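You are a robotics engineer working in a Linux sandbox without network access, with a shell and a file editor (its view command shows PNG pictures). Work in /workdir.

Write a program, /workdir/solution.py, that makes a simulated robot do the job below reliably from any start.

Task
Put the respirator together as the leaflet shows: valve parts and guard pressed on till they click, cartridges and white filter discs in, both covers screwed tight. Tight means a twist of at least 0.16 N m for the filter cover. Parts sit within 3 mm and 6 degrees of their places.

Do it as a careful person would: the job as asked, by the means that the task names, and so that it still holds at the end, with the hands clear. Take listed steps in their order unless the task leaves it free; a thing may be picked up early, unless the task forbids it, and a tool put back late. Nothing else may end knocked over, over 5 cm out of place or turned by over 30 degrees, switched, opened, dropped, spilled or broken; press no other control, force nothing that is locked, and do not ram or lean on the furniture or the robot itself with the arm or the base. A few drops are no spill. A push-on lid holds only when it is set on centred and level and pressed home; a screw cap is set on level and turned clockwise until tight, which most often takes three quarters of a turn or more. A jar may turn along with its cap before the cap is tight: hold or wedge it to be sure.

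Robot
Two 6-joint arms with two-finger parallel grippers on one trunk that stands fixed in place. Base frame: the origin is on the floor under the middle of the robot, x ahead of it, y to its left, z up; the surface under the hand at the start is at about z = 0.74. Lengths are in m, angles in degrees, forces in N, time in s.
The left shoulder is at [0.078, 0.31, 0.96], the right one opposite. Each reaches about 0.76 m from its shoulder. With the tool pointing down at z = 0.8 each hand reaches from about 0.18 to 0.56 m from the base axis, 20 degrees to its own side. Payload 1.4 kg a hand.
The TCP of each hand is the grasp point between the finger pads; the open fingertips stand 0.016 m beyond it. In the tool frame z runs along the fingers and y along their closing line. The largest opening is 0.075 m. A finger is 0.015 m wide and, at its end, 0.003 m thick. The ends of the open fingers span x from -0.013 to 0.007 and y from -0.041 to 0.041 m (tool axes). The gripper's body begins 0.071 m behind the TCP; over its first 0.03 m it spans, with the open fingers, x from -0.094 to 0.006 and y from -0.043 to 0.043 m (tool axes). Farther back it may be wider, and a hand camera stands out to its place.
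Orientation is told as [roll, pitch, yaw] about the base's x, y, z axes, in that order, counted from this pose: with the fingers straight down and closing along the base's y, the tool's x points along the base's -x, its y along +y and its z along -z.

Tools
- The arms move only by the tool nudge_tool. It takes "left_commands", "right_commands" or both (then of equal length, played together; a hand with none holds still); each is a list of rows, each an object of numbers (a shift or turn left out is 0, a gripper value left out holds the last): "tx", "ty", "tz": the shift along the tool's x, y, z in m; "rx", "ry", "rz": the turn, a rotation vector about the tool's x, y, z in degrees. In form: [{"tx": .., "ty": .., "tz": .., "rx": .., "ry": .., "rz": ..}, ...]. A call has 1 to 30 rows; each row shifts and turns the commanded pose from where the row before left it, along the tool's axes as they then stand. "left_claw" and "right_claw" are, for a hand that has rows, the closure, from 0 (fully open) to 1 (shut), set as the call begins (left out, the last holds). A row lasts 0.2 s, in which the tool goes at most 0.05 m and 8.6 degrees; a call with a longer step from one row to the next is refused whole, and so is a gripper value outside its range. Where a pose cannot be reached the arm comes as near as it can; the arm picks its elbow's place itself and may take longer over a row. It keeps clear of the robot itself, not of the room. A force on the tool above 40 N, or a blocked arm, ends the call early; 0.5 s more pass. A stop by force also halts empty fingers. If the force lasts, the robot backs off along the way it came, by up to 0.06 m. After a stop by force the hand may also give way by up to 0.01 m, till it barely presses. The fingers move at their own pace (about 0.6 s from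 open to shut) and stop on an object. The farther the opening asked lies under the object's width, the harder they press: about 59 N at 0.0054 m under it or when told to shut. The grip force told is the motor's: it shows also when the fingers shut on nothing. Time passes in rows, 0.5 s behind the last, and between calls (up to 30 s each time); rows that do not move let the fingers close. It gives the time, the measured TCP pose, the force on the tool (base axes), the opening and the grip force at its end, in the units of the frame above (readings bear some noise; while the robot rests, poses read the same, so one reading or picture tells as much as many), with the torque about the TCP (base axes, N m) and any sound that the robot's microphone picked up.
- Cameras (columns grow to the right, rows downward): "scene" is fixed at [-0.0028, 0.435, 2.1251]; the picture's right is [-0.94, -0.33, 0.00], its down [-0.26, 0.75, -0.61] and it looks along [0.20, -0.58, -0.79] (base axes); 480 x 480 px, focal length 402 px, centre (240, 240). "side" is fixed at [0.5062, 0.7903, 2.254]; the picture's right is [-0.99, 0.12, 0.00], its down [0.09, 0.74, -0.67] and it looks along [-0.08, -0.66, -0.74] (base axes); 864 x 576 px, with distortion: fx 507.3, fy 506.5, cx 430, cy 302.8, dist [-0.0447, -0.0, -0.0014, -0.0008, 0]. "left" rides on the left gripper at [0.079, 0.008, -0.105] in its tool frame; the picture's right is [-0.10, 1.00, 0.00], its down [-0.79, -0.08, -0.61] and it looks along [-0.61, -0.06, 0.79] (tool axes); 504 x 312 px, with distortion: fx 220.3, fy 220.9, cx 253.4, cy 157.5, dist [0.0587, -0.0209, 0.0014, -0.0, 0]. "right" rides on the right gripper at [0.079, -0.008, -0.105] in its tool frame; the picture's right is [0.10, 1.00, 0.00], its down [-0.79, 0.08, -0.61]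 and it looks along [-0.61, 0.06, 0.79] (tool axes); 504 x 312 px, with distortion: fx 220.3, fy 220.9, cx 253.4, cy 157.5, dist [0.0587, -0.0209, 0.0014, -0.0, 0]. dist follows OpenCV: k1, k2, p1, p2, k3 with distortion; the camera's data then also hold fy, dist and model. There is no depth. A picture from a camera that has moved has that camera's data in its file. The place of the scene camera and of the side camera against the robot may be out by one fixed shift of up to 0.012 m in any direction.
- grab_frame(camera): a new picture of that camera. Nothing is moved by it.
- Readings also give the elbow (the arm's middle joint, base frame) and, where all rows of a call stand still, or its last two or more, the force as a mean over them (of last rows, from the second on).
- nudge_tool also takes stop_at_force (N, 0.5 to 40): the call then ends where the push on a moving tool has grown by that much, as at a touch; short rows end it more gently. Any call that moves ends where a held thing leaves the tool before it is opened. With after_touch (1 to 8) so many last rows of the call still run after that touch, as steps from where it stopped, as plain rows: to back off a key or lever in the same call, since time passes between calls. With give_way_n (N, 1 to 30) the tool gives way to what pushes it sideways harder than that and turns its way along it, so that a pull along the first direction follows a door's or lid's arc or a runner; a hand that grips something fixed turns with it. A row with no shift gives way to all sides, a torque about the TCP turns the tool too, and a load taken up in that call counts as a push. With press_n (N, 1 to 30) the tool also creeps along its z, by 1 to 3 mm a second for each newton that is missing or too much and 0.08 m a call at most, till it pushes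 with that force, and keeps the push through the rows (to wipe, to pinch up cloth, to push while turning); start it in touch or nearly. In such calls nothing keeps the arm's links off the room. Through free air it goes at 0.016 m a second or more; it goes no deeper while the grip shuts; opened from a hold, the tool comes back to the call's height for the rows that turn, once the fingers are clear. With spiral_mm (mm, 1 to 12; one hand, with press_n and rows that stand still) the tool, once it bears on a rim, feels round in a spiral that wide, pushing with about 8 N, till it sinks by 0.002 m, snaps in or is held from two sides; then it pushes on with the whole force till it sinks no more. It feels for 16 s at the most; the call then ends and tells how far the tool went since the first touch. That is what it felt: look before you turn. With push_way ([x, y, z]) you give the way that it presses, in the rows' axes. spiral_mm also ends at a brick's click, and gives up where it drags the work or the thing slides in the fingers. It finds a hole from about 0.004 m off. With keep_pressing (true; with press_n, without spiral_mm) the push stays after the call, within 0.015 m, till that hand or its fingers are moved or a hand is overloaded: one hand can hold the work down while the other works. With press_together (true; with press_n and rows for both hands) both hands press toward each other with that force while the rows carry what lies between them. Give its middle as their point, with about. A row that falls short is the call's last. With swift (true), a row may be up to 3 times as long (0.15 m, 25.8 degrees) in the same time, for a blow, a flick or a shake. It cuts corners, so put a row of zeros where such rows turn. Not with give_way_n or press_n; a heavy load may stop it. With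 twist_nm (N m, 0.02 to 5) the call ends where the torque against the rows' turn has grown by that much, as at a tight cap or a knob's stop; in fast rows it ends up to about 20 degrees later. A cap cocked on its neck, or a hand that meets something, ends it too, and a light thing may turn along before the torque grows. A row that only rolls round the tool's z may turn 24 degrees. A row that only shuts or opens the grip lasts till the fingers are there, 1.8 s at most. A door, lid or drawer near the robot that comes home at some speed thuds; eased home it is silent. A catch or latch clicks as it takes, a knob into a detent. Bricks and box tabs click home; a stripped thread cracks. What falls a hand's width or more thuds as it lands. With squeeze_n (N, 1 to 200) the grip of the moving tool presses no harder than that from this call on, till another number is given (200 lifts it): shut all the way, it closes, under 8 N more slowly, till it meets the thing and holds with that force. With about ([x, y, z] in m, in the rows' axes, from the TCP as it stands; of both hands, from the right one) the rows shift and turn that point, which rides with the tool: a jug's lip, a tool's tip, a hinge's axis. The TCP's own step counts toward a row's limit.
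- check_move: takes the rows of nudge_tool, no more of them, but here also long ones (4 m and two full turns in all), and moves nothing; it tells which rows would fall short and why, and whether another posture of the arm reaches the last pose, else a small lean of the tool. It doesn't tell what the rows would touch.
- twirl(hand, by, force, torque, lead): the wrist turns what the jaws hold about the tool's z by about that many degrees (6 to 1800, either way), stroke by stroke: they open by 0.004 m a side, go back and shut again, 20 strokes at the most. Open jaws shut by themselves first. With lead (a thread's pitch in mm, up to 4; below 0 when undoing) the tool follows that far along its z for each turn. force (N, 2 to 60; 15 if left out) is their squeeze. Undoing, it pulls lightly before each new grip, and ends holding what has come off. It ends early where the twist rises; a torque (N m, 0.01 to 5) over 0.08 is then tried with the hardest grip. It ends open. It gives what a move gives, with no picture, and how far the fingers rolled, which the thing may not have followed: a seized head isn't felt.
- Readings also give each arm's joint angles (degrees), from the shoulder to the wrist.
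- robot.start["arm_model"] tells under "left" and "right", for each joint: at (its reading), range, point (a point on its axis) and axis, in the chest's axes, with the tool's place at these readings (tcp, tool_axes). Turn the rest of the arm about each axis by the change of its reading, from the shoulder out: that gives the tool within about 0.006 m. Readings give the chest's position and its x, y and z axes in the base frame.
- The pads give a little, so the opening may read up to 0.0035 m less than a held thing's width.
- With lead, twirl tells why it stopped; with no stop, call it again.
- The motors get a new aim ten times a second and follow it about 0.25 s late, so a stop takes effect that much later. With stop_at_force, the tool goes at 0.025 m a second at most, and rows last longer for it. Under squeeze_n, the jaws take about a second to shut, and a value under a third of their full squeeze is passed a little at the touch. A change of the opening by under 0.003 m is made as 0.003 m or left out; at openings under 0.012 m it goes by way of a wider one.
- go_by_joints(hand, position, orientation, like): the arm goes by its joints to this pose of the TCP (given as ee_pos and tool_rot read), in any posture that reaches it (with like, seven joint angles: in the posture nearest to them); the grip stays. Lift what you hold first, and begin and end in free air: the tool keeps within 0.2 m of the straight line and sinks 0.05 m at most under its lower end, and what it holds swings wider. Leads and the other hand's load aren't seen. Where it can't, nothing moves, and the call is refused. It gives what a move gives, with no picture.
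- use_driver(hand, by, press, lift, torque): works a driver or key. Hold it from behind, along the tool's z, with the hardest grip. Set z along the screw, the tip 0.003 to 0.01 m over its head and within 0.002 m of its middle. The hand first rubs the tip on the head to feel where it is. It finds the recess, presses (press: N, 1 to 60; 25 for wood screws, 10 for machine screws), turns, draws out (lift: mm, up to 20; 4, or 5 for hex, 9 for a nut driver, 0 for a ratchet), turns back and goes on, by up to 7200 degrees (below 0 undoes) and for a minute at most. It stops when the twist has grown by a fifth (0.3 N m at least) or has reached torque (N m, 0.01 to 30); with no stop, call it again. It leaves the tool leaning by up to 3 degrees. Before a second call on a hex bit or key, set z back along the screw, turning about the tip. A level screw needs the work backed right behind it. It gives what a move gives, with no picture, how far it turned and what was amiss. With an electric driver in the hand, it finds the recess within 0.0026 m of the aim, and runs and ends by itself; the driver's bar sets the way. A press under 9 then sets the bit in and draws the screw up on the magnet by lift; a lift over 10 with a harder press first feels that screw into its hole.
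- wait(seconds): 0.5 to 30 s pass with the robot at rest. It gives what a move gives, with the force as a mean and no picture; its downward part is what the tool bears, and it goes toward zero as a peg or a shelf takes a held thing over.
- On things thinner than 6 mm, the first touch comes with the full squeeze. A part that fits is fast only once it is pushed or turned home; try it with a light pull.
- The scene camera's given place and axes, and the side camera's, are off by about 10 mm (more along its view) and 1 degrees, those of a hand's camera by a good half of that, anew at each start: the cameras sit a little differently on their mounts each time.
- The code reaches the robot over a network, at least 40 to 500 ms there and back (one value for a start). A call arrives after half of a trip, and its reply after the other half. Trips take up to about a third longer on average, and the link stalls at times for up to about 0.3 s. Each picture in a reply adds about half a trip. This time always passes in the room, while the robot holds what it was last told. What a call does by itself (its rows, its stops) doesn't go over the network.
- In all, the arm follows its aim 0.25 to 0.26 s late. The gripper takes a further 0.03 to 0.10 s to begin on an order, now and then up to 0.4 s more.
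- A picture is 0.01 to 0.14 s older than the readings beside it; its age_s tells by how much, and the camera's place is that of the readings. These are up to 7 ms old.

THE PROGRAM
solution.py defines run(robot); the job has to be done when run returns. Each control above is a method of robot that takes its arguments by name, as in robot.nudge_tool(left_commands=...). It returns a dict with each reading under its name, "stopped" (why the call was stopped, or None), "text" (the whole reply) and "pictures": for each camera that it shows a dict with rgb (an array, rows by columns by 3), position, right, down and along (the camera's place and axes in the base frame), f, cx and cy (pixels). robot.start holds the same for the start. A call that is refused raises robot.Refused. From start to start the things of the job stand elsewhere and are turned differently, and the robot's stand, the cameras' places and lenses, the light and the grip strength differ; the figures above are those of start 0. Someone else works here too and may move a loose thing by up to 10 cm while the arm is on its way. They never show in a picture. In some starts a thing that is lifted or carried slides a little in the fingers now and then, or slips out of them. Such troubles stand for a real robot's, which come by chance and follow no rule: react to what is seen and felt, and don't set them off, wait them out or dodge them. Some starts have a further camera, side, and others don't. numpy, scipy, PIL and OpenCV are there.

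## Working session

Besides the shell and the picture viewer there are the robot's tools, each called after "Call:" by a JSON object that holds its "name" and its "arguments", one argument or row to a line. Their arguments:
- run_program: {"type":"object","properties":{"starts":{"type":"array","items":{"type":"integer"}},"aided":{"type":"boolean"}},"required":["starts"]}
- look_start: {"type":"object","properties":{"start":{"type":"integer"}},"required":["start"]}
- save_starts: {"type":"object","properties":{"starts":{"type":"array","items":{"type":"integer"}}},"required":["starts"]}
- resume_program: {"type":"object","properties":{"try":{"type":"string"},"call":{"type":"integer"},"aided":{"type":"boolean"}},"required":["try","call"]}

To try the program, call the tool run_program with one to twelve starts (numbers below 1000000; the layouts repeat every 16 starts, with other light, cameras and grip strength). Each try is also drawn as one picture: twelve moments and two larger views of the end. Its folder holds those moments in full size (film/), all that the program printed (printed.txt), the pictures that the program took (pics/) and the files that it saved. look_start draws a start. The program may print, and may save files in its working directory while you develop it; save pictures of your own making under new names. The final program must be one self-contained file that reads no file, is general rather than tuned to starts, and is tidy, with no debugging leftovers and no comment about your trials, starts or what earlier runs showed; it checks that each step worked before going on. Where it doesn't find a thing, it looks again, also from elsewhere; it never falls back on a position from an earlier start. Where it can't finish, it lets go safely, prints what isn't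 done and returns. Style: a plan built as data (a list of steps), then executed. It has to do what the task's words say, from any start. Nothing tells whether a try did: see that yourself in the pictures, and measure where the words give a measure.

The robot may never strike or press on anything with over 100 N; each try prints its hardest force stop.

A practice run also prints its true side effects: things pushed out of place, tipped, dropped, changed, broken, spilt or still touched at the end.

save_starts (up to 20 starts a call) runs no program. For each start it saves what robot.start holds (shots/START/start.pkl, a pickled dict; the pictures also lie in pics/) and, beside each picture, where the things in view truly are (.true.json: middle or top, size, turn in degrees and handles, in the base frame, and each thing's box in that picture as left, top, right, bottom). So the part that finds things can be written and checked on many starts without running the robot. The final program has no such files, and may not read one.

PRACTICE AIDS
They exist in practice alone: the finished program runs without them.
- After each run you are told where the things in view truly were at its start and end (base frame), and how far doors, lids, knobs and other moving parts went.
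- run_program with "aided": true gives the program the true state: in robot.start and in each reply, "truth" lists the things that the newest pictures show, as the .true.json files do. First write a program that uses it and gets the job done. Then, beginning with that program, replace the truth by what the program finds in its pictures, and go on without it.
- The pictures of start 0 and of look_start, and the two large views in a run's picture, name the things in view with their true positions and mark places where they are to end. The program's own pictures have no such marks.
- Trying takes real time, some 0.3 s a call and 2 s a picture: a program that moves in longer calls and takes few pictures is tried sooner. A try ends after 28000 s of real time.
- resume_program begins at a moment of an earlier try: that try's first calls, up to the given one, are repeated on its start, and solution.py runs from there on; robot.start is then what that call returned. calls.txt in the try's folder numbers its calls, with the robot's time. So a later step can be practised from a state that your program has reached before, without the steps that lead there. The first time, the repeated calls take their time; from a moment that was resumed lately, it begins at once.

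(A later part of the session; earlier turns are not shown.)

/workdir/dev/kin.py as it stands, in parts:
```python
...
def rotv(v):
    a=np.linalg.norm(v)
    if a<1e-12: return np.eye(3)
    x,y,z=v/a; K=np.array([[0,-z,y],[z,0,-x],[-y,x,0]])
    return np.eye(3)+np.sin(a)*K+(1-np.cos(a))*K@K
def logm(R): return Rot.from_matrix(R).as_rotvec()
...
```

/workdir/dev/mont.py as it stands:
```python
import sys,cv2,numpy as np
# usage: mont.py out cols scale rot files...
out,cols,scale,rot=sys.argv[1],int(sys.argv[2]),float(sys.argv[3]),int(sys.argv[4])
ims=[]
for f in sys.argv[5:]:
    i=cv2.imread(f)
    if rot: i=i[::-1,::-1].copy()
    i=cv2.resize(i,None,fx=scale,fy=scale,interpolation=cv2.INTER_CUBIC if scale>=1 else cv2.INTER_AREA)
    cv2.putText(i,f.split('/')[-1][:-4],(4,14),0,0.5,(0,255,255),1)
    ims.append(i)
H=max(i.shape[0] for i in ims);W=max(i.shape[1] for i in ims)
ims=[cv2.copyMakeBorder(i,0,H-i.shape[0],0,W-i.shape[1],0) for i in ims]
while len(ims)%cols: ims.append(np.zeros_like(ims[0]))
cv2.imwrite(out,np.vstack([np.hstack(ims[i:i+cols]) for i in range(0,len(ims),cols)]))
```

Call:
{"name": "run_program", "arguments": {
  "starts": [1,4,14],
  "aided": true
}}

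```text
start 1: the program ran to its end; ended at 188 s after 92 calls; force stops 0; side effects: none; picture: runs/007_start1/film.png
truly, at the start (base frame, m): respirator facepiece middle [0.472, -0.148, 0.787], turned -88.0 degrees; filter cartridge middle [0.262, -0.056, 0.759], turned 175.0 degrees; white filter disc middle [0.364, 0.114, 0.758], turned -88.0 degrees; filter cartridge middle [0.265, -0.252, 0.759], turned 141.0 degrees; white filter disc middle [0.383, -0.416, 0.758], turned -88.0 degrees; valve seat middle [0.337, -0.051, 0.76], turned -16.0 degrees; orange valve disc middle [0.323, -0.153, 0.754], turned -88.0 degrees; valve guard middle [0.346, -0.217, 0.765], turned 89.0 degrees; blue valve disc middle [0.574, -0.023, 0.752], turned 136.0 degrees; filter cover middle [0.5, 0.193, 0.763], turned 21.0 degrees; blue valve disc middle [0.277, -0.356, 0.753], turned -142.0 degrees; filter cover middle [0.592, -0.428, 0.763], turned -96.0 degrees; respirator board middle [0.423, -0.15, 0.748], turned -88.0 degrees; respirator leaflet middle [0.707, -0.15, 0.873], turned -90.0 degrees
truly, at the end (base frame, m): respirator facepiece middle [0.472, -0.148, 0.787], turned -88.0 degrees; filter cartridge middle [0.262, -0.056, 0.759], turned 175.0 degrees; white filter disc middle [0.364, 0.114, 0.758], turned -88.0 degrees; filter cartridge middle [0.265, -0.252, 0.759], turned 141.0 degrees; white filter disc middle [0.383, -0.416, 0.758], turned -88.0 degrees; valve seat middle [0.337, -0.051, 0.76], turned -16.0 degrees; orange valve disc middle [0.323, -0.153, 0.754], turned -88.0 degrees; valve guard middle [0.346, -0.217, 0.765], turned 89.0 degrees; filter cover middle [0.5, 0.193, 0.763], turned 21.0 degrees; blue valve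 disc middle [0.277, -0.356, 0.753], turned -142.0 degrees; filter cover middle [0.592, -0.428, 0.763], turned -96.0 degrees; respirator board middle [0.423, -0.15, 0.748], turned -88.0 degrees
go left [0.22 0.45 1.  ] [0. 0. 0.] err [-0.3  2.7  1.8] [ 0.5  0.2 -0.2] [-3.4, -3.0, -5.0] None 2.9
go right [ 0.3  -0.3   0.99] [0. 0. 0.] err [3.2 4.1 0.5] [ 0.1 -0.2 -0.7] [4.8, 1.0, 1.5] None 100.0
go right [ 0.22 -0.45  1.  ] [0. 0. 0.] err [-0.2  2.9 -0.3] [ 0.   0.6 -0.2] [-1.6, 2.2, -3.4] None 102.1
go left [0.3  0.3  0.99] [0. 0. 0.] err [-0.6 -1.4 -4.1] [ 0.   0.8 -0.9] [1.1, -0.5, -2.9] None 187.7

start 4: the program ran to its end; ended at 124 s after 92 calls; force stops 0; side effects: none; picture: runs/007_start4/film.png
truly, at the start (base frame, m): respirator facepiece middle [0.522, 0.011, 0.787], turned -90.0 degrees; filter cartridge middle [0.532, 0.142, 0.761], turned 20.0 degrees; white filter disc middle [0.424, 0.276, 0.758], turned -90.0 degrees; filter cartridge middle [0.303, -0.173, 0.758], turned -52.0 degrees; white filter disc middle [0.423, -0.254, 0.758], turned -90.0 degrees; valve seat middle [0.379, 0.086, 0.761], turned -90.0 degrees; orange valve disc middle [0.374, 0.034, 0.754], turned -114.0 degrees; valve guard middle [0.402, -0.052, 0.765], turned -147.0 degrees; blue valve disc middle [0.43, 0.129, 0.754], turned 93.0 degrees; filter cover middle [0.551, 0.318, 0.765], turned 161.0 degrees; blue valve disc middle [0.33, -0.265, 0.754], turned -170.0 degrees; filter cover middle [0.532, -0.132, 0.765], turned 65.0 degrees; respirator board middle [0.474, 0.011, 0.748], turned -90.0 degrees
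truly, at the end (base frame, m): respirator facepiece middle [0.522, 0.011, 0.787], turned -90.0 degrees; filter cartridge middle [0.532, 0.142, 0.761], turned 20.0 degrees; white filter disc middle [0.424, 0.276, 0.758], turned -90.0 degrees; filter cartridge middle [0.303, -0.173, 0.758], turned -52.0 degrees; white filter disc middle [0.423, -0.254, 0.758], turned -90.0 degrees; valve seat middle [0.379, 0.086, 0.761], turned -90.0 degrees; orange valve disc middle [0.374, 0.034, 0.754], turned -114.0 degrees; valve guard middle [0.402, -0.052, 0.765], turned -147.0 degrees; blue valve disc middle [0.43, 0.129, 0.754], turned 93.0 degrees; filter cover middle [0.551, 0.318, 0.765], turned 161.0 degrees; blue valve disc middle [0.33, -0.265, 0.754], turned -170.0 degrees; filter cover middle [0.532, -0.132, 0.765], turned 65.0 degrees; respirator board middle [0.474, 0.011, 0.748], turned -90.0 degrees
go left [0.22 0.45 1.  ] [0. 0. 0.] err [-2.9 -1.8 -0.6] [0.1 0.7 0. ] [-2.7, -3.6, -3.1] None 2.2
go right [ 0.3  -0.3   0.99] [0. 0. 0.] err [ 2.5 -1.2  0.5] [-0.6  0.  -0.2] [3.3, 0.5, 0.3] None 61.5
go right [ 0.22 -0.45  1.  ] [0. 0. 0.] err [ 3.7 -2.5 -2. ] [-0.6  0.6 -0.2] [-0.1, 0.5, -1.4] None 63.2
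go left [0.3  0.3  0.99] [0. 0. 0.] err [-2.1 -2.9 -0.2] [ 0.4 -0.2 -0.6] [4.9, -0.5, 2.4] None 124.0

start 14: the program ran to its end; ended at 131 s after 92 calls; force stops 0; side effects: none; picture: runs/007_start14/film.png
truly, at the start (base frame, m): respirator facepiece middle [0.481, -0.027, 0.787], turned -171.0 degrees; filter cartridge middle [0.266, 0.094, 0.758], turned 89.0 degrees; white filter disc middle [0.389, 0.224, 0.758], turned -93.0 degrees; filter cartridge middle [0.507, -0.193, 0.761], turned -98.0 degrees; white filter disc middle [0.362, -0.306, 0.758], turned -93.0 degrees; valve seat middle [0.334, 0.036, 0.761], turned -93.0 degrees; orange valve disc middle [0.326, -0.038, 0.754], turned -93.0 degrees; valve guard middle [0.311, -0.126, 0.765], turned 162.0 degrees; blue valve disc middle [0.377, -0.221, 0.754], turned 71.0 degrees; filter cover middle [0.48, 0.217, 0.765], turned -58.0 degrees; blue valve disc middle [0.549, -0.282, 0.754], turned 82.0 degrees; filter cover middle [0.301, -0.21, 0.765], turned -111.0 degrees; respirator board middle [0.426, -0.044, 0.748], turned -93.0 degrees; respirator leaflet middle [0.712, -0.12, 0.873], turned -91.0 degrees
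truly, at the end (base frame, m): respirator facepiece middle [0.481, -0.027, 0.787], turned -171.0 degrees; filter cartridge middle [0.266, 0.094, 0.758], turned 89.0 degrees; white filter disc middle [0.389, 0.224, 0.758], turned -93.0 degrees; filter cartridge middle [0.507, -0.193, 0.761], turned -98.0 degrees; white filter disc middle [0.362, -0.306, 0.758], turned -93.0 degrees; valve seat middle [0.334, 0.036, 0.761], turned -93.0 degrees; orange valve disc middle [0.326, -0.038, 0.754], turned -93.0 degrees; valve guard middle [0.311, -0.126, 0.765], turned 162.0 degrees; blue valve disc middle [0.377, -0.221, 0.754], turned 71.0 degrees; filter cover middle [0.48, 0.217, 0.765], turned -58.0 degrees; blue valve disc middle [0.549, -0.282, 0.754], turned 82.0 degrees; filter cover middle [0.301, -0.21, 0.765], turned -111.0 degrees; respirator board middle [0.426, -0.044, 0.748], turned -93.0 degrees
go left [0.22 0.45 1.  ] [0. 0. 0.] err [-3.7 -2.1 -0.7] [0.  0.8 0.2] [-3.0, -3.1, -3.7] None 2.4
go right [ 0.3  -0.3   0.99] [0. 0. 0.] err [ 1.9  3.1 -0.6] [ 0.1  0.1 -0.4] [4.7, -0.5, 2.6] None 65.8
go right [ 0.22 -0.45  1.  ] [0. 0. 0.] err [-1.1  2.4 -0.6] [ 0.1  0.6 -0.4] [-2.5, 2.0, -3.2] None 67.4
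go left [0.3  0.3  0.99] [0. 0. 0.] err [-2.2 -0.8 -4. ] [0.4 0.8 0.1] [-0.9, -0.7, -2.7] None 130.4
```

```bash
cd /workdir; python3 - <<'E'
import pickle
L=pickle.load(open('runs/007_start4/log.pkl','rb'))
print(L[0][2]['truth'][:2]); print(L[3][2]['truth']); print(L[3][2]['pictures']['right'].keys())
E
P=runs/007_start4/pics; python3 dev/mont.py dev/a.png 5 0.8 0 $(ls $P/*right.png | tail -n +2 | head -10) $(ls $P/*left.png | tail -n +2 | head -10)
```

```text
[{'name': 'respirator facepiece', 'centre': [0.522, 0.011, 0.787], 'size': [0.16, 0.143, 0.078], 'yaw': -90.0, 'tilt': 0, 'foot_top_z': [0.748, 0.826]}, {'name': 'filter cartridge', 'centre': [0.532, 0.142, 0.761], 'size': [0.058, 0.058, 0.026], 'yaw': 20.0, 'tilt': 0, 'foot_top_z': [0.748, 0.774]}]
[{'name': 'respirator facepiece', 'centre': [0.522, 0.011, 0.787], 'size': [0.16, 0.143, 0.078], 'yaw': -90.0, 'tilt': 0, 'foot_top_z': [0.748, 0.826]}, {'name': 'filter cartridge', 'centre': [0.532, 0.142, 0.761], 'size': [0.058, 0.058, 0.026], 'yaw': 20.0, 'tilt': 0, 'foot_top_z': [0.748, 0.774]}, {'name': 'white filter disc', 'centre': [0.424, 0.276, 0.758], 'size': [0.057, 0.057, 0.006], 'yaw': -90.0, 'tilt': 0, 'foot_top_z': [0.755, 0.761]}, {'name': 'filter cartridge', 'centre': [0.303, -0.173, 0.758], 'size': [0.058, 0.058, 0.026], 'yaw': -52.0, 'tilt': 10, 'foot_top_z': [0.738, 0.777]}, {'name': 'white filter disc', 'centre': [0.423, -0.254, 0.758], 'size': [0.057, 0.057, 0.006], 'yaw': -90.0, 'tilt': 0, 'foot_top_z': [0.755, 0.761]}, {'name': 'valve seat', 'centre': [0.379, 0.086, 0.761], 'size': [0.03, 0.03, 0.022], 'yaw': -90.0, 'tilt': 0, 'foot_top_z': [0.75, 0.772]}, {'name': 'orange valve disc', 'centre': [0.374, 0.034, 0.754], 'size': [0.027, 0.027, 0.012], 'yaw': -114.0, 'tilt': 0, 'foot_top_z': [0.748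, 0.76]}, {'name': 'valve guard', 'centre': [0.402, -0.052, 0.765], 'size': [0.04, 0.04, 0.034], 'yaw': -147.0, 'tilt': 0, 'foot_top_z': [0.748, 0.782]}, {'name': 'blue valve disc', 'centre': [0.43, 0.129, 0.754], 'size': [0.032, 0.032, 0.012], 'yaw': 93.0, 'tilt': 0, 'foot_top_z': [0.748, 0.76]}, {'name': 'filter cover', 'centre': [0.551, 0.318, 0.765], 'size': [0.07, 0.07, 0.033], 'yaw': 161.0, 'tilt': 0, 'foot_top_z': [0.748, 0.781]}, {'name': 'blue valve disc', 'centre': [0.33, -0.265, 0.754], 'size': [0.032, 0.032, 0.012], 'yaw': -170.0, 'tilt': 0, 'foot_top_z': [0.748, 0.76]}, {'name': 'filter cover', 'centre': [0.532, -0.132, 0.765], 'size': [0.07, 0.07, 0.033], 'yaw': 65.0, 'tilt': 0, 'foot_top_z': [0.748, 0.781]}, {'name': 'respirator board', 'centre': [0.474, 0.011, 0.748], 'size': [0.66, 0.3, 0.016], 'yaw': -90.0, 'tilt': 0, 'foot_top_z': [0.74, 0.756]}, {'name': 'respirator leaflet', 'centre': [0.759, 0.023, 0.873], 'size': [0.42, 0.193, 0.265], 'yaw': -92.0, 'tilt': 0, 'foot_top_z': [0.74, 1.005]}]
dict_keys(['position', 'right', 'down', 'along', 'f', 'cx', 'cy', 'fy', 'dist', 'model', 'age_s', 'rgb'])
```

View /workdir/dev/a.png

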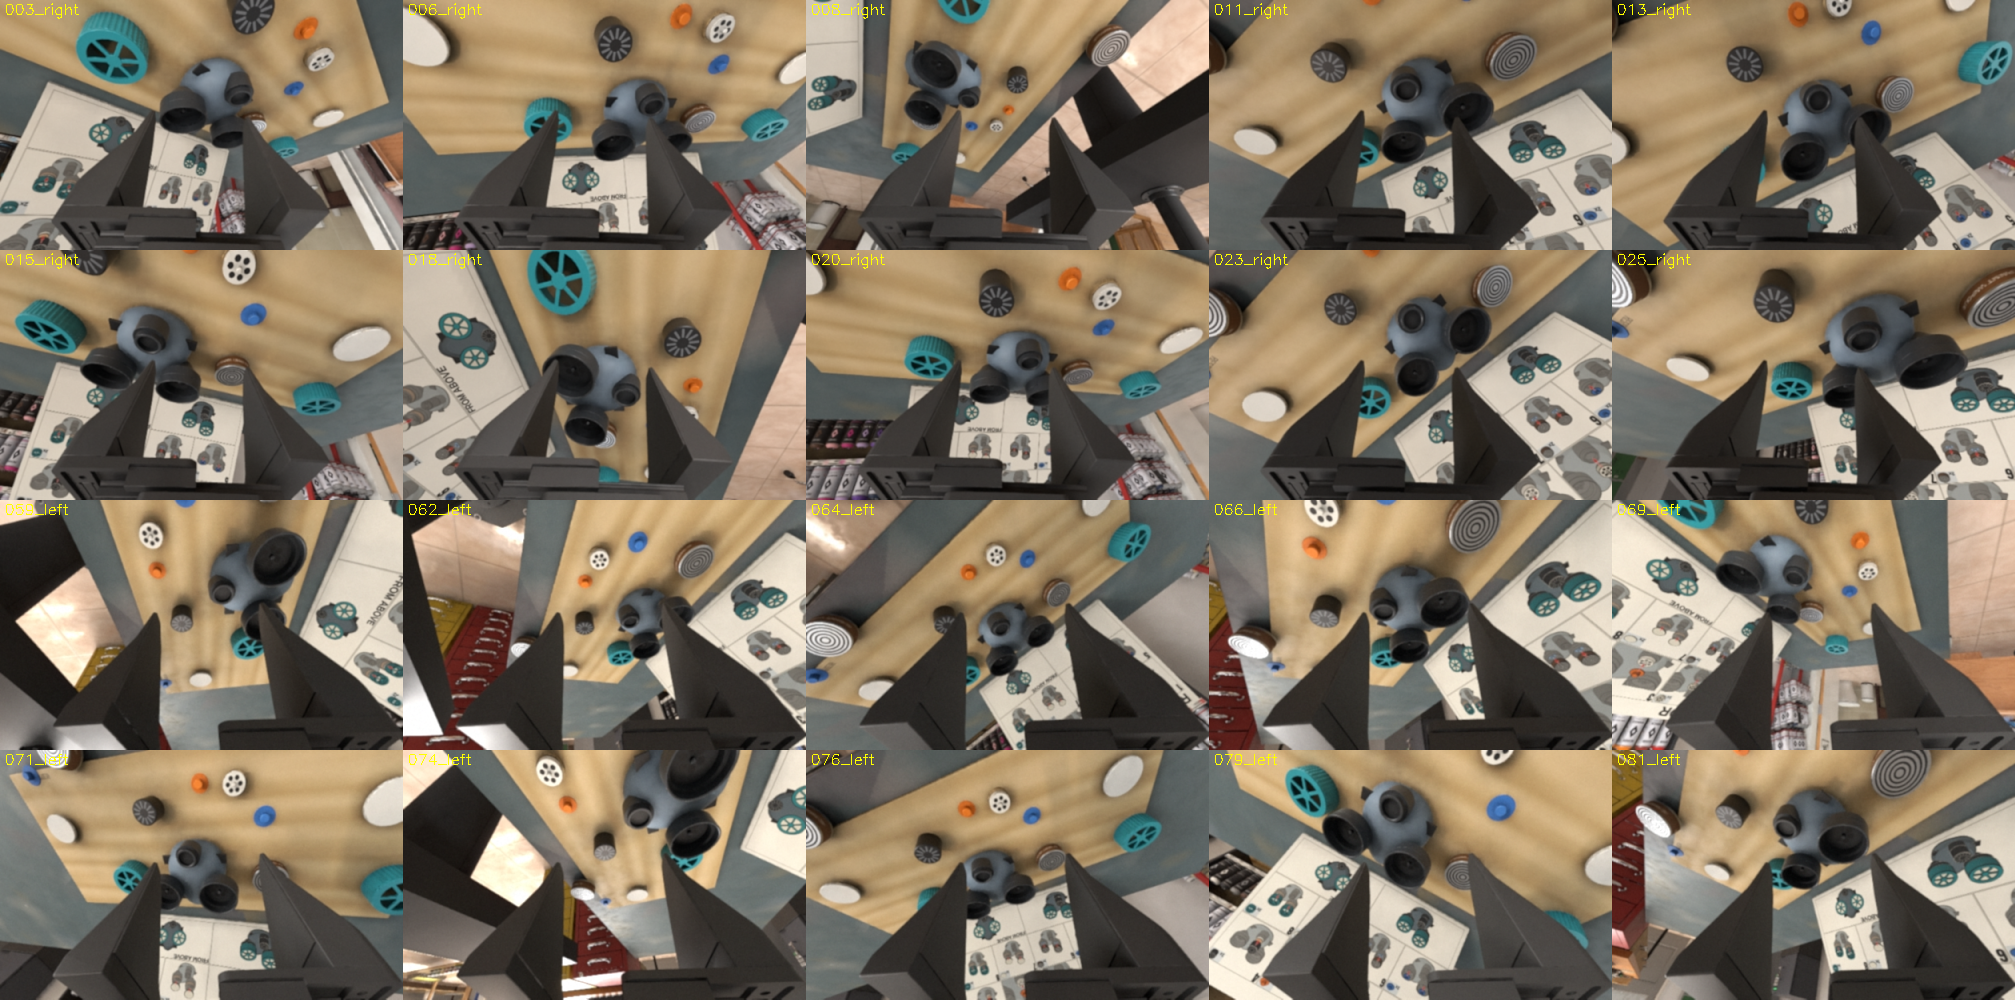

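```bash
cd /workdir; cat > dev/cam0.py <<'E'
import numpy as np,cv2,pickle
def camR(p): 
    R=np.array([p['right'],p['down'],p['along']]).T
    u,_,v=np.linalg.svd(R); return u@v
def proj(p,X,R=None,t=None):
    R=camR(p) if R is None else R; t=p['position'] if t is None else t
    Y=(np.atleast_2d(X)-t)@R; x=Y[:,0]/Y[:,2];y=Y[:,1]/Y[:,2]
    k1,k2,p1,p2,k3=p.get('dist',np.zeros(5)); r=x*x+y*y; s=1+r*(k1+r*(k2+r*k3))
    return np.c_[p['f']*(x*s+2*p1*x*y+p2*(r+2*x*x))+p['cx'],p.get('fy',p['f'])*(y*s+p1*(r+2*y*y)+2*p2*x*y)+p['cy']],Y[:,2]
def pics(run):
    L=pickle.load(open(f'runs/{run}/log.pkl','rb')); out=[]; last=None
    for e in L:
        n,kw,r=e[:3]
        if 'left_ee_pos' in r: last=r
        if n=='grab_frame': out.append((kw['camera'],r['pictures'][kw['camera']],last))
    T={}
    for e in L:
        for t in e[2].get('truth',[]): T[(t['name'],tuple(t['centre']))]=t
    return out,list(T.values())
E
cat > dev/zoom1.py <<'E'
import sys; sys.path.insert(0,'dev')
from cam0 import *
rows=[]
allp=[(pics(r)) for r in ('007_start1','004_start1','007_start14')]
for name in ('valve seat','orange valve disc','blue valve disc','valve guard','filter cartridge','white filter disc','filter cover'):
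    c=[]
    for P,T in allp:
      for h,p,r in P:
        for t in T:
            if t['name']!=name: continue
            u,z=proj(p,np.array(t['centre'])); u=u[0]
            d=np.array(t['centre'])-p['position']; el=np.degrees(np.arctan2(np.hypot(d[0],d[1]),-d[2]))
            if 30<u[0]<474 and 30<u[1]<135 and z[0]>0: c.append((z[0]/ (0.3+np.sin(np.radians(el))**2),p,u,z[0],t))
    c.sort(key=lambda a:a[0]); ims=[]
    for _,p,u,z,t in c[:8]:
        w=220*(t['size'][0]*0.6+0.018)/z; s=250/(2*w)
        M=np.array([[-s,0,125+s*u[0]],[0,-s,125+s*u[1]]])
        ims.append(cv2.warpAffine((255*(p['rgb']/255)**0.75).astype(np.uint8),M,(250,250),flags=cv2.INTER_CUBIC))
    rows.append(np.hstack(ims))
cv2.imwrite('dev/a.png',np.vstack(rows)[...,::-1])
E
python3 dev/zoom1.py
```

```text
(no output)
```

View /workdir/dev/a.png

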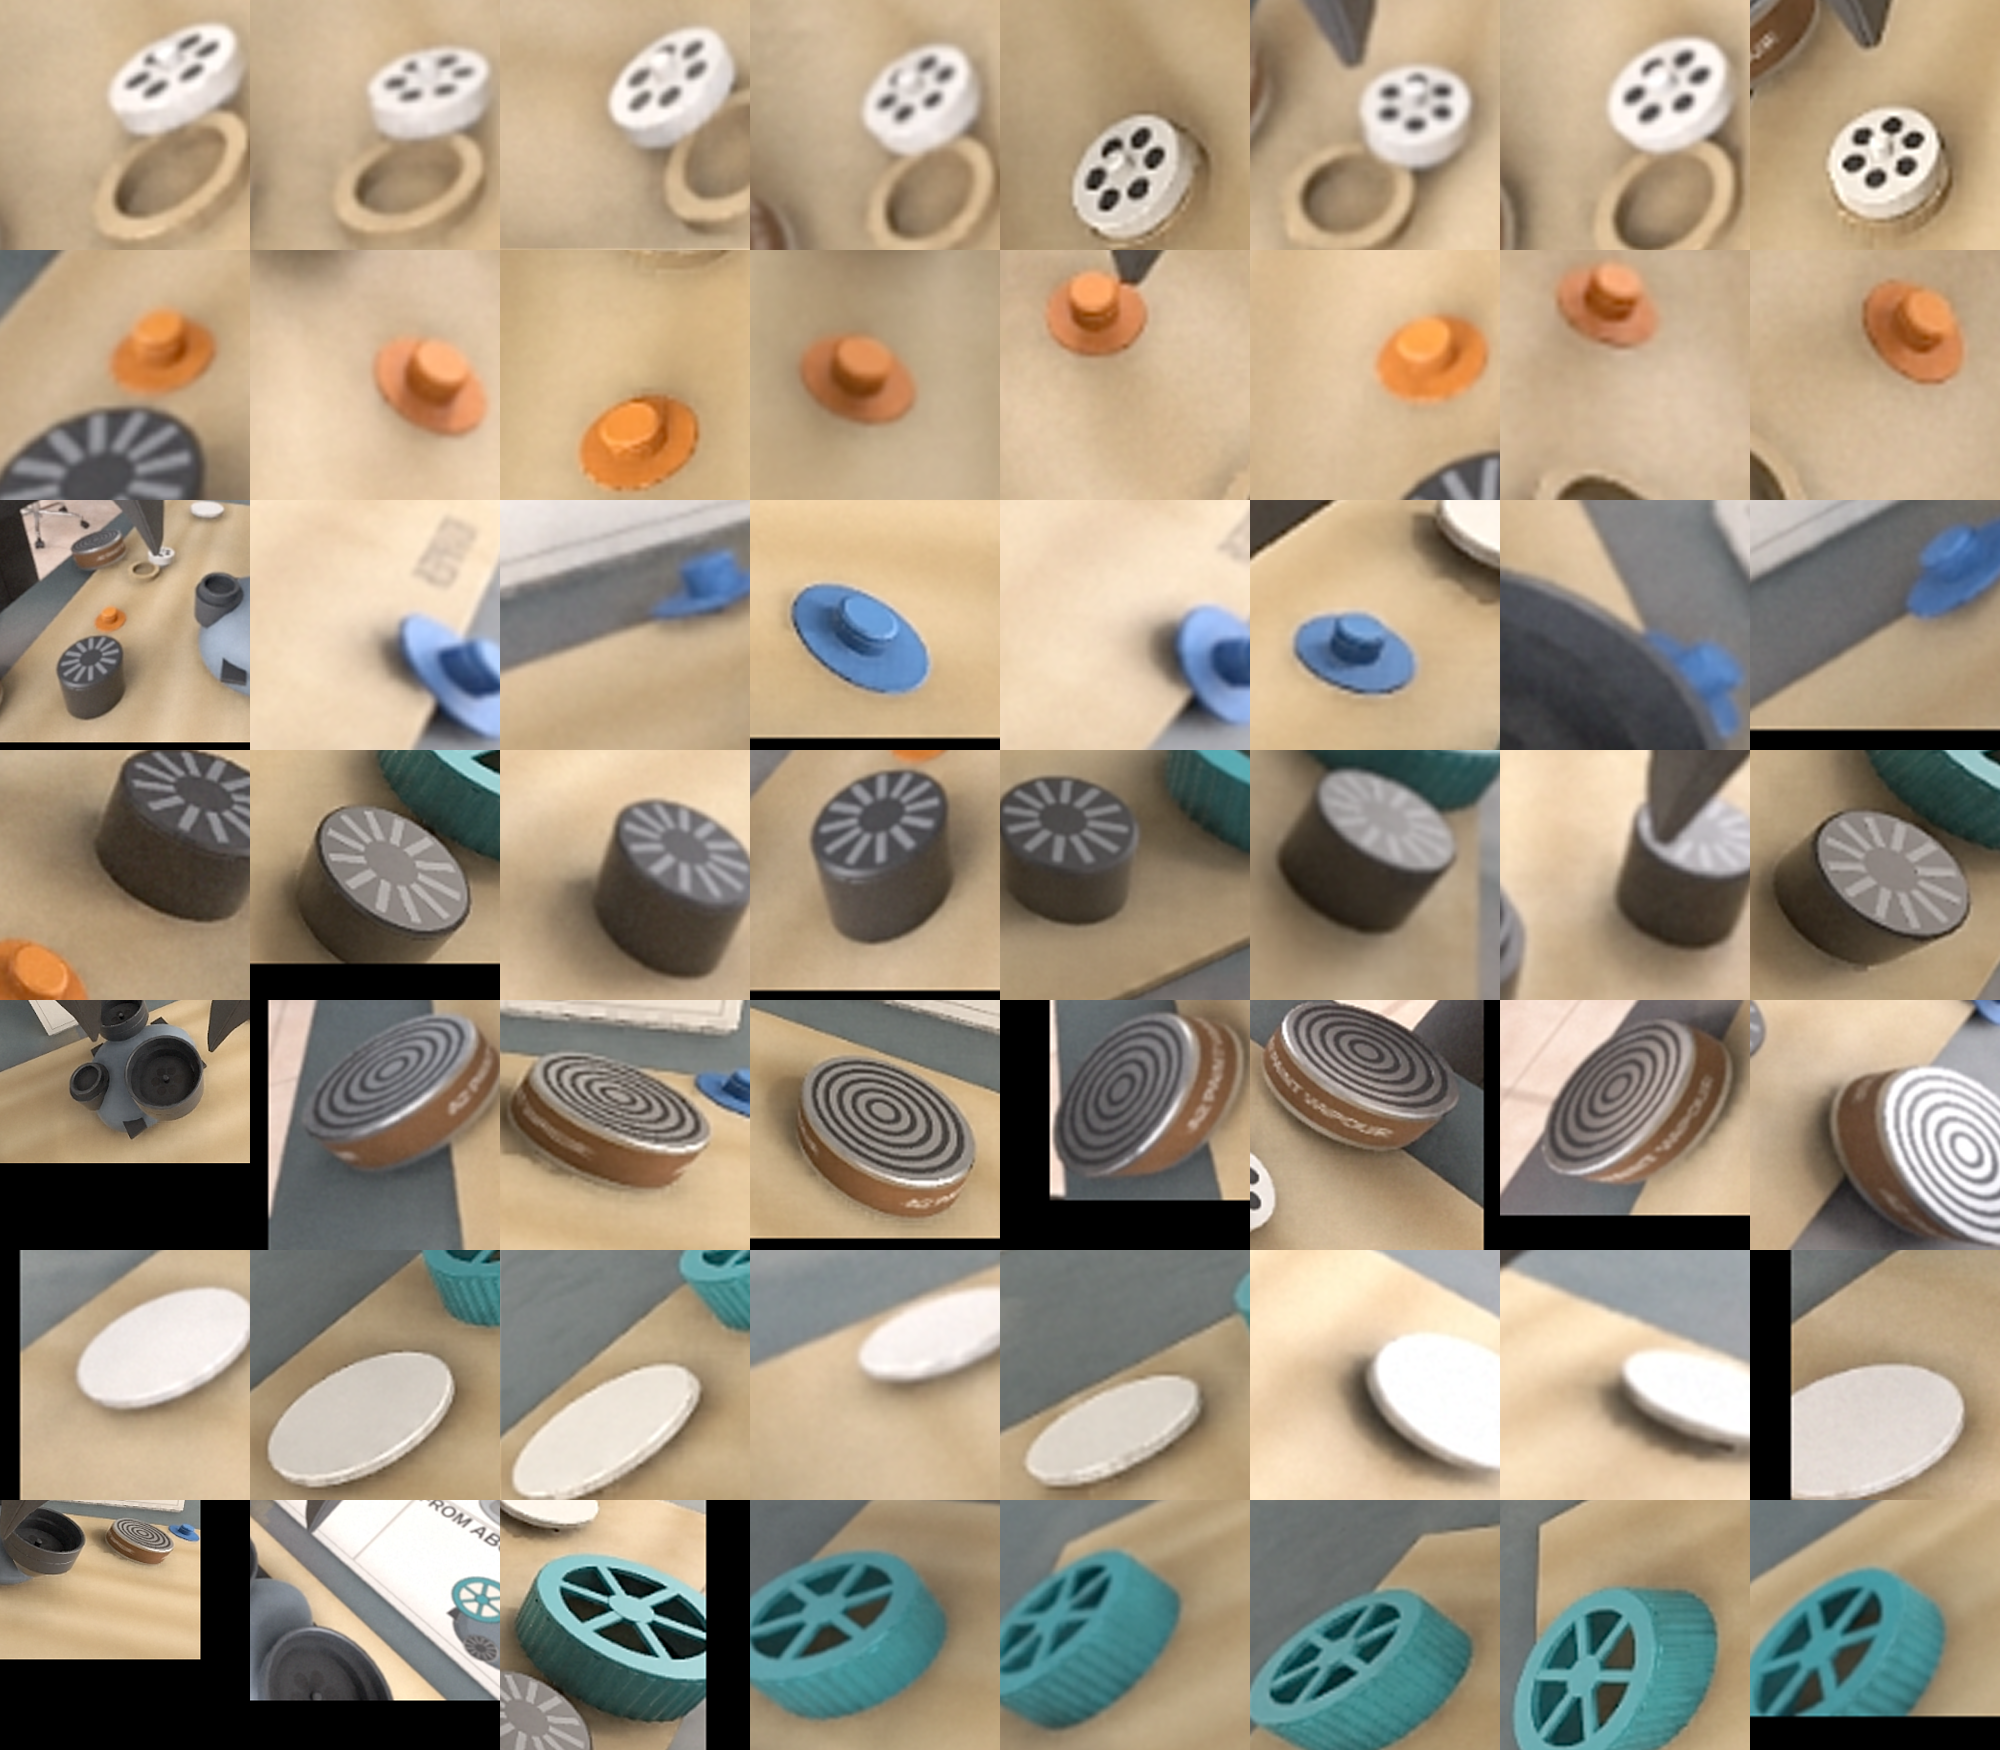

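```bash
cd /workdir; cat > dev/ba.py <<'E'
"""dev bundle adjustment: free cameras, object poses, shape parameters"""
import sys; sys.path.insert(0,'dev')
from cam0 import *; from kin import *; from lib0 import rpy2R
import json, scipy.sparse as sp, scipy.sparse.linalg as spl
from scipy.ndimage import map_coordinates, gaussian_filter1d
S0=dict(bl_r=16,bl_t=1.2,bl_k=6.5,bl_h=12,or_r=13.5,or_t=1.2,or_k=6.5,or_h=12,se_r=15,se_z0=7,se_z1=15,gu_r=20,gu_h=34,ca_r=29,ca_h=26,
 wh_r=28.5,wh_h=6,co_r=35,co_h=33,co_i=27,co_hub=7,
 cup_x=48.6,cup_y=12,cup_z=69.6,cup_t=15,cup_f=0,cup_r=32.5,cup_i=30,cup_l=22,neck_r=22,cone=8,
 po_y=-52,po_z=62,po_t=15,po_r=15,po_i=11,po_l=7,po_R=18,
 d_y=-8,d_z=5,d_a=50,d_b=62,d_c=45)
def frame(tx,ty): return rotv(np.radians([tx,0,0]))@rotv(np.radians([0,ty,0]))
def shapes(S):
    S=type('S',(),S); I=np.eye(3); O=np.zeros(3)
    # lathe: (origin,frame,profile[(r,z)],materials per segment, circle vertices, silhouette segments)
    M={}
    M['blue valve disc']=[(O,I,[(0,S.bl_h),(S.bl_k,S.bl_h),(S.bl_k,S.bl_t),(S.bl_r,S.bl_t),(S.bl_r,0),(0,0)],'bbbbb',[1,3,4],[1])]
    M['orange valve disc']=[(O,I,[(0,S.or_h),(S.or_k,S.or_h),(S.or_k,S.or_t),(S.or_r,S.or_t),(S.or_r,0),(0,0)],'ooooo',[1,3,4],[1])]
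    M['valve seat']=[(O,I,[(0,S.se_z1),(S.se_r,S.se_z1),(S.se_r,S.se_z0),(0,S.se_z0)],'www',[1,2],[1])]
    M['valve guard']=[(O,I,[(0,S.gu_h),(S.gu_r,S.gu_h),(S.gu_r,0),(0,0)],'kkk',[1,2],[1])]
    M['filter cartridge']=[(O,I,[(0,S.ca_h),(S.ca_r,S.ca_h),(S.ca_r,8),(0,0)],'mmm',[1],[1])]
    M['white filter disc']=[(O,I,[(0,S.wh_h),(S.wh_r,S.wh_h),(S.wh_r,0),(0,0)],'www',[1,2],[1])]
    M['filter cover']=[(O,I,[(0,S.co_h),(S.co_i,S.co_h),(S.co_r,S.co_h),(S.co_r,0),(0,0)],'xttt',[1,2,3],[2])]
    F=[]
    for s in (1,-1):
        F.append((np.array([s*S.cup_x,S.cup_y,S.cup_z]),frame(S.cup_f,s*S.cup_t),[(0,-15),(S.cup_i,-15),(S.cup_i,0),(S.cup_r,0),(S.cup_r,-S.cup_l),(S.neck_r,-S.cup_l-S.cone),(S.neck_r,-60)],'nnkkkk',[2,3,4],[3,4,5]))
    F.append((np.array([0,S.po_y,S.po_z]),frame(S.po_t,0),[(0,-7),(S.po_i,-7),(S.po_i,0),(S.po_r,0),(S.po_r,-S.po_l),(S.po_R,-S.po_l),(S.po_R,-50)],'nnkkkk',[2,3,5],[3,5]))
    F.append((np.array([0,S.d_y,S.d_z]),np.diag([S.d_a,S.d_b,S.d_c]),None,'d',[],[]))
    M['respirator facepiece']=F
    return M
def cast(cam,D,objs,M):
    """nearest hit along rays D (N,3) -> t, material, object index"""
    N=len(D); T=np.full(N,np.inf); mat=np.full(N,'-'); idx=np.full(N,-1)
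    for k,(name,Ro,to) in enumerate(objs):
        c0=Ro.T@(cam-to)*1000; d0=D@Ro*1000
        rad=110 if 'face' in name else 55
        near=np.linalg.norm(np.cross(d0,c0),axis=1)/np.linalg.norm(d0,axis=1)<rad
        if not near.any(): continue
        ii=np.nonzero(near)[0]; d0=d0[ii]
        for o,Fr,prof,ms,_,_ in M[name]:
            Fi=np.linalg.inv(Fr); c=Fi@(c0-o); d=d0@Fi.T
            hits=[]
            with np.errstate(all='ignore'):
              if prof is None:
                a=(d*d).sum(1);b=d@c;e=c@c-1; t=(-b-np.sqrt(b*b-a*e))/a; hits.append((np.where(c0[2]+t*d0[:,2]>0,t,np.nan),ms))
              else:
                for (r0,z0),(r1,z1),m in zip(prof,prof[1:],ms):
                    if abs(z1-z0)<1e-9:
                        t=(z0-c[2])/d[:,2]; r=np.hypot(c[0]+t*d[:,0],c[1]+t*d[:,1]); hits.append((np.where((r-r0)*(r-r1)<=0,t,np.nan),m))
                    else:
                        kk=(r1-r0)/(z1-z0); rc=r0+kk*(c[2]-z0); rd=kk*d[:,2]
                        a=d[:,0]**2+d[:,1]**2-rd*rd; b=d[:,:2]@c[:2]-rc*rd; e=c[:2]@c[:2]-rc*rc; q=np.sqrt(b*b-a*e)
                        for t in ((-b-q)/a,(-b+q)/a):
                            z=c[2]+t*d[:,2]; hits.append((np.where((z-z0)*(z-z1)<=0,t,np.nan),m))
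            for t,m in hits:
                w=(t>0)&(t<T[ii]); T[ii[w]]=t[w]; mat[ii[w]]=m; idx[ii[w]]=k
    return T,mat,idx
def points(L,ids):
    """ids rows: lathe, s (profile position) , angle ; ellipsoid: lathe, elev, angle"""
    X=np.zeros((len(ids),3))
    for j,(o,Fr,prof,*_) in enumerate(L):
        w=ids[:,0]==j; s=ids[w,1]; a=ids[w,2]
        if prof is None: r=np.cos(s); z=np.sin(s)
        else:
            pr=np.array(prof,float); r=np.interp(s,np.arange(len(pr)),pr[:,0]); z=np.interp(s,np.arange(len(pr)),pr[:,1])
        X[w]=np.c_[r*np.cos(a),r*np.sin(a),z]@Fr.T+o
    return X/1000
def samples(L,cb,pxmm):
    ids=[];ids2=[]
    for j,(o,Fr,prof,ms,cs,ss) in enumerate(L):
        c=np.linalg.inv(Fr)@(cb*1000-o)
        if prof is None:
            n=np.linalg.norm(c); e=c/n; u=np.cross(e,[0.1,0.2,1]);u/=np.linalg.norm(u);v=np.cross(e,u)
            for I,da in ((ids,0),(ids2,0.01)):
                a=np.linspace(0,2*np.pi,90,endpoint=False)+da
                P=e/n+np.sqrt(1-1/n**2)*(np.cos(a)[:,None]*u+np.sin(a)[:,None]*v)
                I+=list(np.c_[np.full(90,j),np.arcsin(P[:,2]),np.arctan2(P[:,1],P[:,0])])
            continue
        for i in cs:
            n=int(np.clip(2*np.pi*prof[i][0]*pxmm/3,10,90))
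            for a in np.linspace(0,2*np.pi,n,endpoint=False): ids.append((j,i,a)); ids2.append((j,i,a+0.01))
        for i in ss:
            (r0,z0),(r1,z1)=prof[i],prof[i+1]; k=(r1-r0)/(z1-z0); x=(r0+k*(c[2]-z0))/np.hypot(c[0],c[1])
            if abs(x)>=1: continue
            n=max(1,int(abs(z1-z0)*pxmm/3))
            for sg in (1,-1):
                a=np.arctan2(c[1],c[0])+sg*np.arccos(x)
                for f in (np.arange(n)+.5)/n: ids.append((j,i+f,a)); ids2.append((j,i+f+0.001,a))
    return np.array(ids),np.array(ids2)
def rays(p,U,R):
    K=np.array([[p['f'],0,p['cx']],[0,p['fy'],p['cy']],[0,0,1]])
    x=cv2.undistortPoints(U.reshape(-1,1,2).astype(np.float64),K,p['dist']).reshape(-1,2)
    return np.c_[x,np.ones(len(x))]@R.T
FE={'b':[-1,0,1],'o':[1,-1,0],'t':[-1,.5,.5],'w':[-.3,0,1],'k':[-.33,-.33,-.33],'d':[-1,0,.5],'n':[-.33,-.33,-.33]}
PRI='botwnkdmx-'
def match(v,objs,M,rng,OFF=0.0,dome=True):
    p,R,t=v['p'],v['R'],v['t']; out=[]
    for k,(name,Ro,to) in enumerate(objs):
        if name=='filter cartridge': continue
        y=(to-t)@R
        if y[2]<0.03 or np.hypot(y[0],y[1])/y[2]>1.5: continue
        L=M[name]; ids,ids2=samples(L,Ro.T@(t-to),0.22/y[2])
        X=points(L,ids)@Ro.T+to; U,z=proj(p,X,R,t); U2,_=proj(p,points(L,ids2)@Ro.T+to,R,t)
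        n=(U2-U)[:,::-1]*[1,-1]; n/=np.linalg.norm(n,axis=1)[:,None]
        ok=(U[:,0]>4)&(U[:,0]<499)&(U[:,1]>4)&(U[:,1]<307)&(X[:,2]>0.738)
        ok[ok]=~v['mask'][U[ok,1].astype(int),U[ok,0].astype(int)]
        if ok.sum()<5: continue
        ids,X,U,n=ids[ok],X[ok],U[ok],n[ok]
        T,_,_=cast(t,X-t,objs,M); ok=T>0.992
        if ok.sum()<5: continue
        ids,X,U,n=ids[ok],X[ok],U[ok],n[ok]
        _,ma,ia=cast(t,rays(p,U+0.3*n,R),objs,M); _,mb,ib=cast(t,rays(p,U-0.3*n,R),objs,M)
        ok=(ma!=mb)&((ia==k)|(ib==k))
        if not dome: ok&=ids[:,0]!=3
        if ok.sum()<5: continue
        ids,U,n,ma,mb=ids[ok],U[ok],n[ok],ma[ok],mb[ok]
        W=np.array([np.array(FE[a]) if PRI.index(a)<PRI.index(b) else -np.array(FE[b]) for a,b in zip(ma,mb)]) if 1 else 0
        s=np.arange(-rng-2,rng+2.01,0.25); Q=U[:,None]+s[None,:,None]*n[:,None]-OFF
        C=cv2.remap(v['img'],Q[...,0].astype(np.float32),Q[...,1].astype(np.float32),cv2.INTER_CUBIC,borderMode=cv2.BORDER_REPLICATE)
        G=gaussian_filter1d(C,2.5,axis=1,order=1)*4
        g=(G*W[:,None]).sum(2); g[:,:8]=0; g[:,-8:]=0
        pk=np.zeros_like(g,bool); pk[:,9:-9]=(g[:,9:-9]>g[:,8:-10])&(g[:,9:-9]>=g[:,10:-8])
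        sc=np.where(pk,g*np.exp(-0.5*(s/rng)**2),0); j=sc.argmax(1); a=np.arange(len(j)); j=np.clip(j,1,len(s)-2)
        g0,g1,g2=g[a,j-1],g[a,j],g[a,j+1]; d=s[j]+0.25*0.5*(g0-g2)/(g0-2*g1+g2-1e-9)
        ok=sc.max(1)>2.0
        out.append(dict(k=k,ids=ids[ok],n=n[ok],u=(U+d[:,None]*n)[ok],w=np.clip(g1[ok]/15,0.2,1),mats=np.char.add(ma,mb)[ok]))
    return out
def coarse(v,objs):
    im=v['img']; s=im.sum(2)+30
    F={'blue':(im[...,2]-im[...,0])/s>0.2,'oran':((im[...,0]-im[...,1])/s>0.15)&((im[...,1]-im[...,2])/s>0.1),'filter cov':(im[...,1]-im[...,0])/s>0.17,
       'white':(im[...,2]>0.85*im[...,0])&(s>480),'valve s':(im[...,2]>0.85*im[...,0])&(s>400),'valve g':(s<300),'resp':s<330}
    F={k:cv2.GaussianBlur(np.where(v['mask'],0.3,f).astype(np.float32),(0,0),3) for k,f in F.items()}
    X=[];K=[];SG=[]
    for name,Ro,to in objs:
        for k in F:
            if name.startswith(k):
                r,hh={'blue':(.016,.003),'oran':(.013,.003),'filter cov':(.035,.02),'white':(.028,.005),'valve s':(.015,.013),'valve g':(.02,.02),'resp':(.06,.04)}[k]
                for a in np.arange(8)*np.pi/4:
                    for f,sg in ((.5,1),(1.5,-.5)):
                        X.append(to+Ro@[r*f*np.cos(a),r*f*np.sin(a),hh]);K.append(k);SG.append(sg)
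    X=np.array(X);K=np.array(K);SG=np.array(SG); y=(X-v['t'])@v['R']; ok=(y[:,2]>0.03)&(np.hypot(y[:,0],y[:,1])/y[:,2]<1.5); X,K,SG=X[ok],K[ok],SG[ok]
    best=(-1e9,); g=np.arange(-30,31,2); dx,dy=np.meshgrid(g,g)
    for rz in range(-6,7,2):
        R=v['R']@rotv(np.radians([0,0,rz])); U,_=proj(v['p'],X,R,v['t']); sc=-0.0005*(dx**2+dy**2)
        for u,k,sg in zip(U,K,SG): sc=sc+sg*cv2.remap(F[k],(u[0]+dx).astype(np.float32),(u[1]+dy).astype(np.float32),cv2.INTER_LINEAR,borderValue=0.3)
        j=np.unravel_index(sc.argmax(),sc.shape)
        if sc[j]>best[0]: best=(sc[j],R,dx[j],dy[j])
    _,R,a,b=best; v['R']=R@rotv(np.array([b/260,-a/260,0]))
def load(runs):
    V=[];objs=[]
    for run in runs:
        P,T=pics(run)
        if not objs:
            for t in T:
                if 'board' in t['name'] or 'leaflet' in t['name']: continue
                Ro=rotv(np.radians([0,0,t['yaw']])); objs.append([t['name'],Ro,np.array(t['centre'])-[0,0,t['size'][2]/2]]); 
            tilt=[t['tilt'] for t in T if not('board' in t['name'] or 'leaflet' in t['name'])]
        for h,p,r in P: V.append(dict(h=h,p=p,r=r,R=camR(p),t=p['position'].copy(),img=p['rgb'].astype(np.float32),run=run))
    for h in ('left','right'):
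        I=[v['img'] for v in V if v['h']==h]
        if not I: continue
        m=np.percentile(np.array(I).mean(3),60,axis=0)<105; m[:100]=0
        m=cv2.dilate(m.astype(np.uint8),np.ones((9,9),np.uint8))>0
        for v in V:
            if v['h']==h: v['mask']=m
    return V,objs,tilt
def draw(v,objs,M,sc=3):
    im=cv2.resize((255*(v['p']['rgb']/255)**0.7).astype(np.uint8),None,fx=sc,fy=sc,interpolation=cv2.INTER_CUBIC)
    for m in v['m']:
        name,Ro,to=objs[m['k']]; U,_=proj(v['p'],points(M[name],m['ids'])@Ro.T+to,v['R'],v['t'])
        for u,w in zip(U,m['u']):
            cv2.circle(im,tuple(np.round((w-OFF+.5)*sc-.5).astype(int)),1,(255,0,0),-1); cv2.circle(im,tuple(np.round((u-OFF+.5)*sc-.5).astype(int)),1,(0,255,0),-1)
    return im
OFF=0.0
def solve(sets,S,free,rng,fix_obj=False):
    M=shapes(S); Ms={k:shapes({**S,k:S[k]+0.01}) for k in free}
    rows=[];cols=[];vals=[];res=[];n0=0;off=len(free); pri=[np.full(len(free),1/5.)]; prr=[np.zeros(len(free))]; lay=[]; allr=[]
    for V,objs,tilt,o0 in sets:
        oo=off; off+=6*len(objs); vo=off; off+=6*len(V); lay.append((oo,vo))
        for (name,Ro,to),tl,(_,R0_,t0) in zip(objs,tilt,o0):
            w=np.r_[np.ones(3)/(0.004 if tl else 0.0004),np.ones(2)/(0.3 if tl else 0.003),1/0.008]
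            if fix_obj: w=w*100
            pri.append(w); prr.append(np.r_[to-t0,logm(Ro@R0_.T)])
        for iv,v in enumerate(V):
            pri.append(np.r_[np.ones(3)/0.01,np.ones(3)/0.1]); prr.append(np.r_[v['t']-v['p']['position'],np.zeros(3)])
            v['m']=match(v,objs,M,rng,OFF); v['res']=[]
            for m in v['m']:
                name,Ro,to=objs[m['k']]; Xb=points(M[name],m['ids']); X=Xb@Ro.T+to
                f=lambda X:(proj(v['p'],X,v['R'],v['t'])[0]*m['n']).sum(1)
                f0=f(X); r=f0-(m['u']*m['n']).sum(1); G=np.stack([(f(X+e*1e-6)-f0)/1e-6 for e in np.eye(3)],1)
                w=m['w']/0.6/np.sqrt(1+(r/(0.25*rng))**2); m['r']=r; v['res']+=list(r)
                J=[G,np.cross(X-to,G),-G,-np.cross(X-v['t'],G)]; C=list(range(oo+6*m['k'],oo+6*m['k']+6))+list(range(vo+6*iv,vo+6*iv+6))
                for i,k in enumerate(free):
                    d=points(Ms[k][name],m['ids'])-Xb
                    if len(d) and np.abs(d).max()>0: J.append(((d@Ro.T)*G).sum(1)[:,None]/0.01); C.append(i)
                J=np.hstack(J)*w[:,None]; N=len(r)
                rows.append(np.repeat(np.arange(N)+n0,len(C))); cols.append(np.tile(C,N)); vals.append(J.ravel()); res.append(r*w); n0+=N
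            allr+=v['res']
    J=sp.csr_matrix((np.concatenate(vals),(np.concatenate(rows),np.concatenate(cols))),shape=(n0,off)); r=np.concatenate(res)
    pri=np.concatenate(pri); prr=np.concatenate(prr)
    H=(J.T@J).toarray()+np.diag(pri**2); d=-np.linalg.solve(H,J.T@r+pri**2*prr)
    for i,k in enumerate(free): S[k]+=d[i]
    for (V,objs,tilt,o0),(oo,vo) in zip(sets,lay):
        for k,o in enumerate(objs): e=d[oo+6*k:oo+6*k+6]; o[2]=o[2]+e[:3]; o[1]=rotv(e[3:])@o[1]
        for k,v in enumerate(V): e=d[vo+6*k:vo+6*k+6]; v['t']=v['t']+e[:3]; v['R']=rotv(e[3:])@v['R']
    print('rng',rng,'n',n0,'med',np.median(np.abs(allr)).round(3),flush=True)
    return H
E
cat > dev/ba1.py <<'E'
import sys; sys.path.insert(0,'dev')
from ba import *
import copy
V,objs,tilt=load(['007_start14']); S=dict(S0)
for v in V: coarse(v,objs)
sets=[(V,objs,tilt,copy.deepcopy(objs))]
for rng in (10,8,6,5): solve(sets,S,[],rng,True)
ims=[draw(v,objs,shapes(S),2) for v in V[:6]]
cv2.imwrite('dev/a.png',np.vstack([np.hstack(ims[i:i+2]) for i in (0,2,4)])[...,::-1])
E
time python3 dev/ba1.py
```

```text
rng 10 n 14373 med 2.598
rng 8 n 14473 med 1.412
rng 6 n 14229 med 1.041
rng 5 n 14005 med 0.893
real	0m5.866s
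user	0m5.810s
sys	0m0.163s
```

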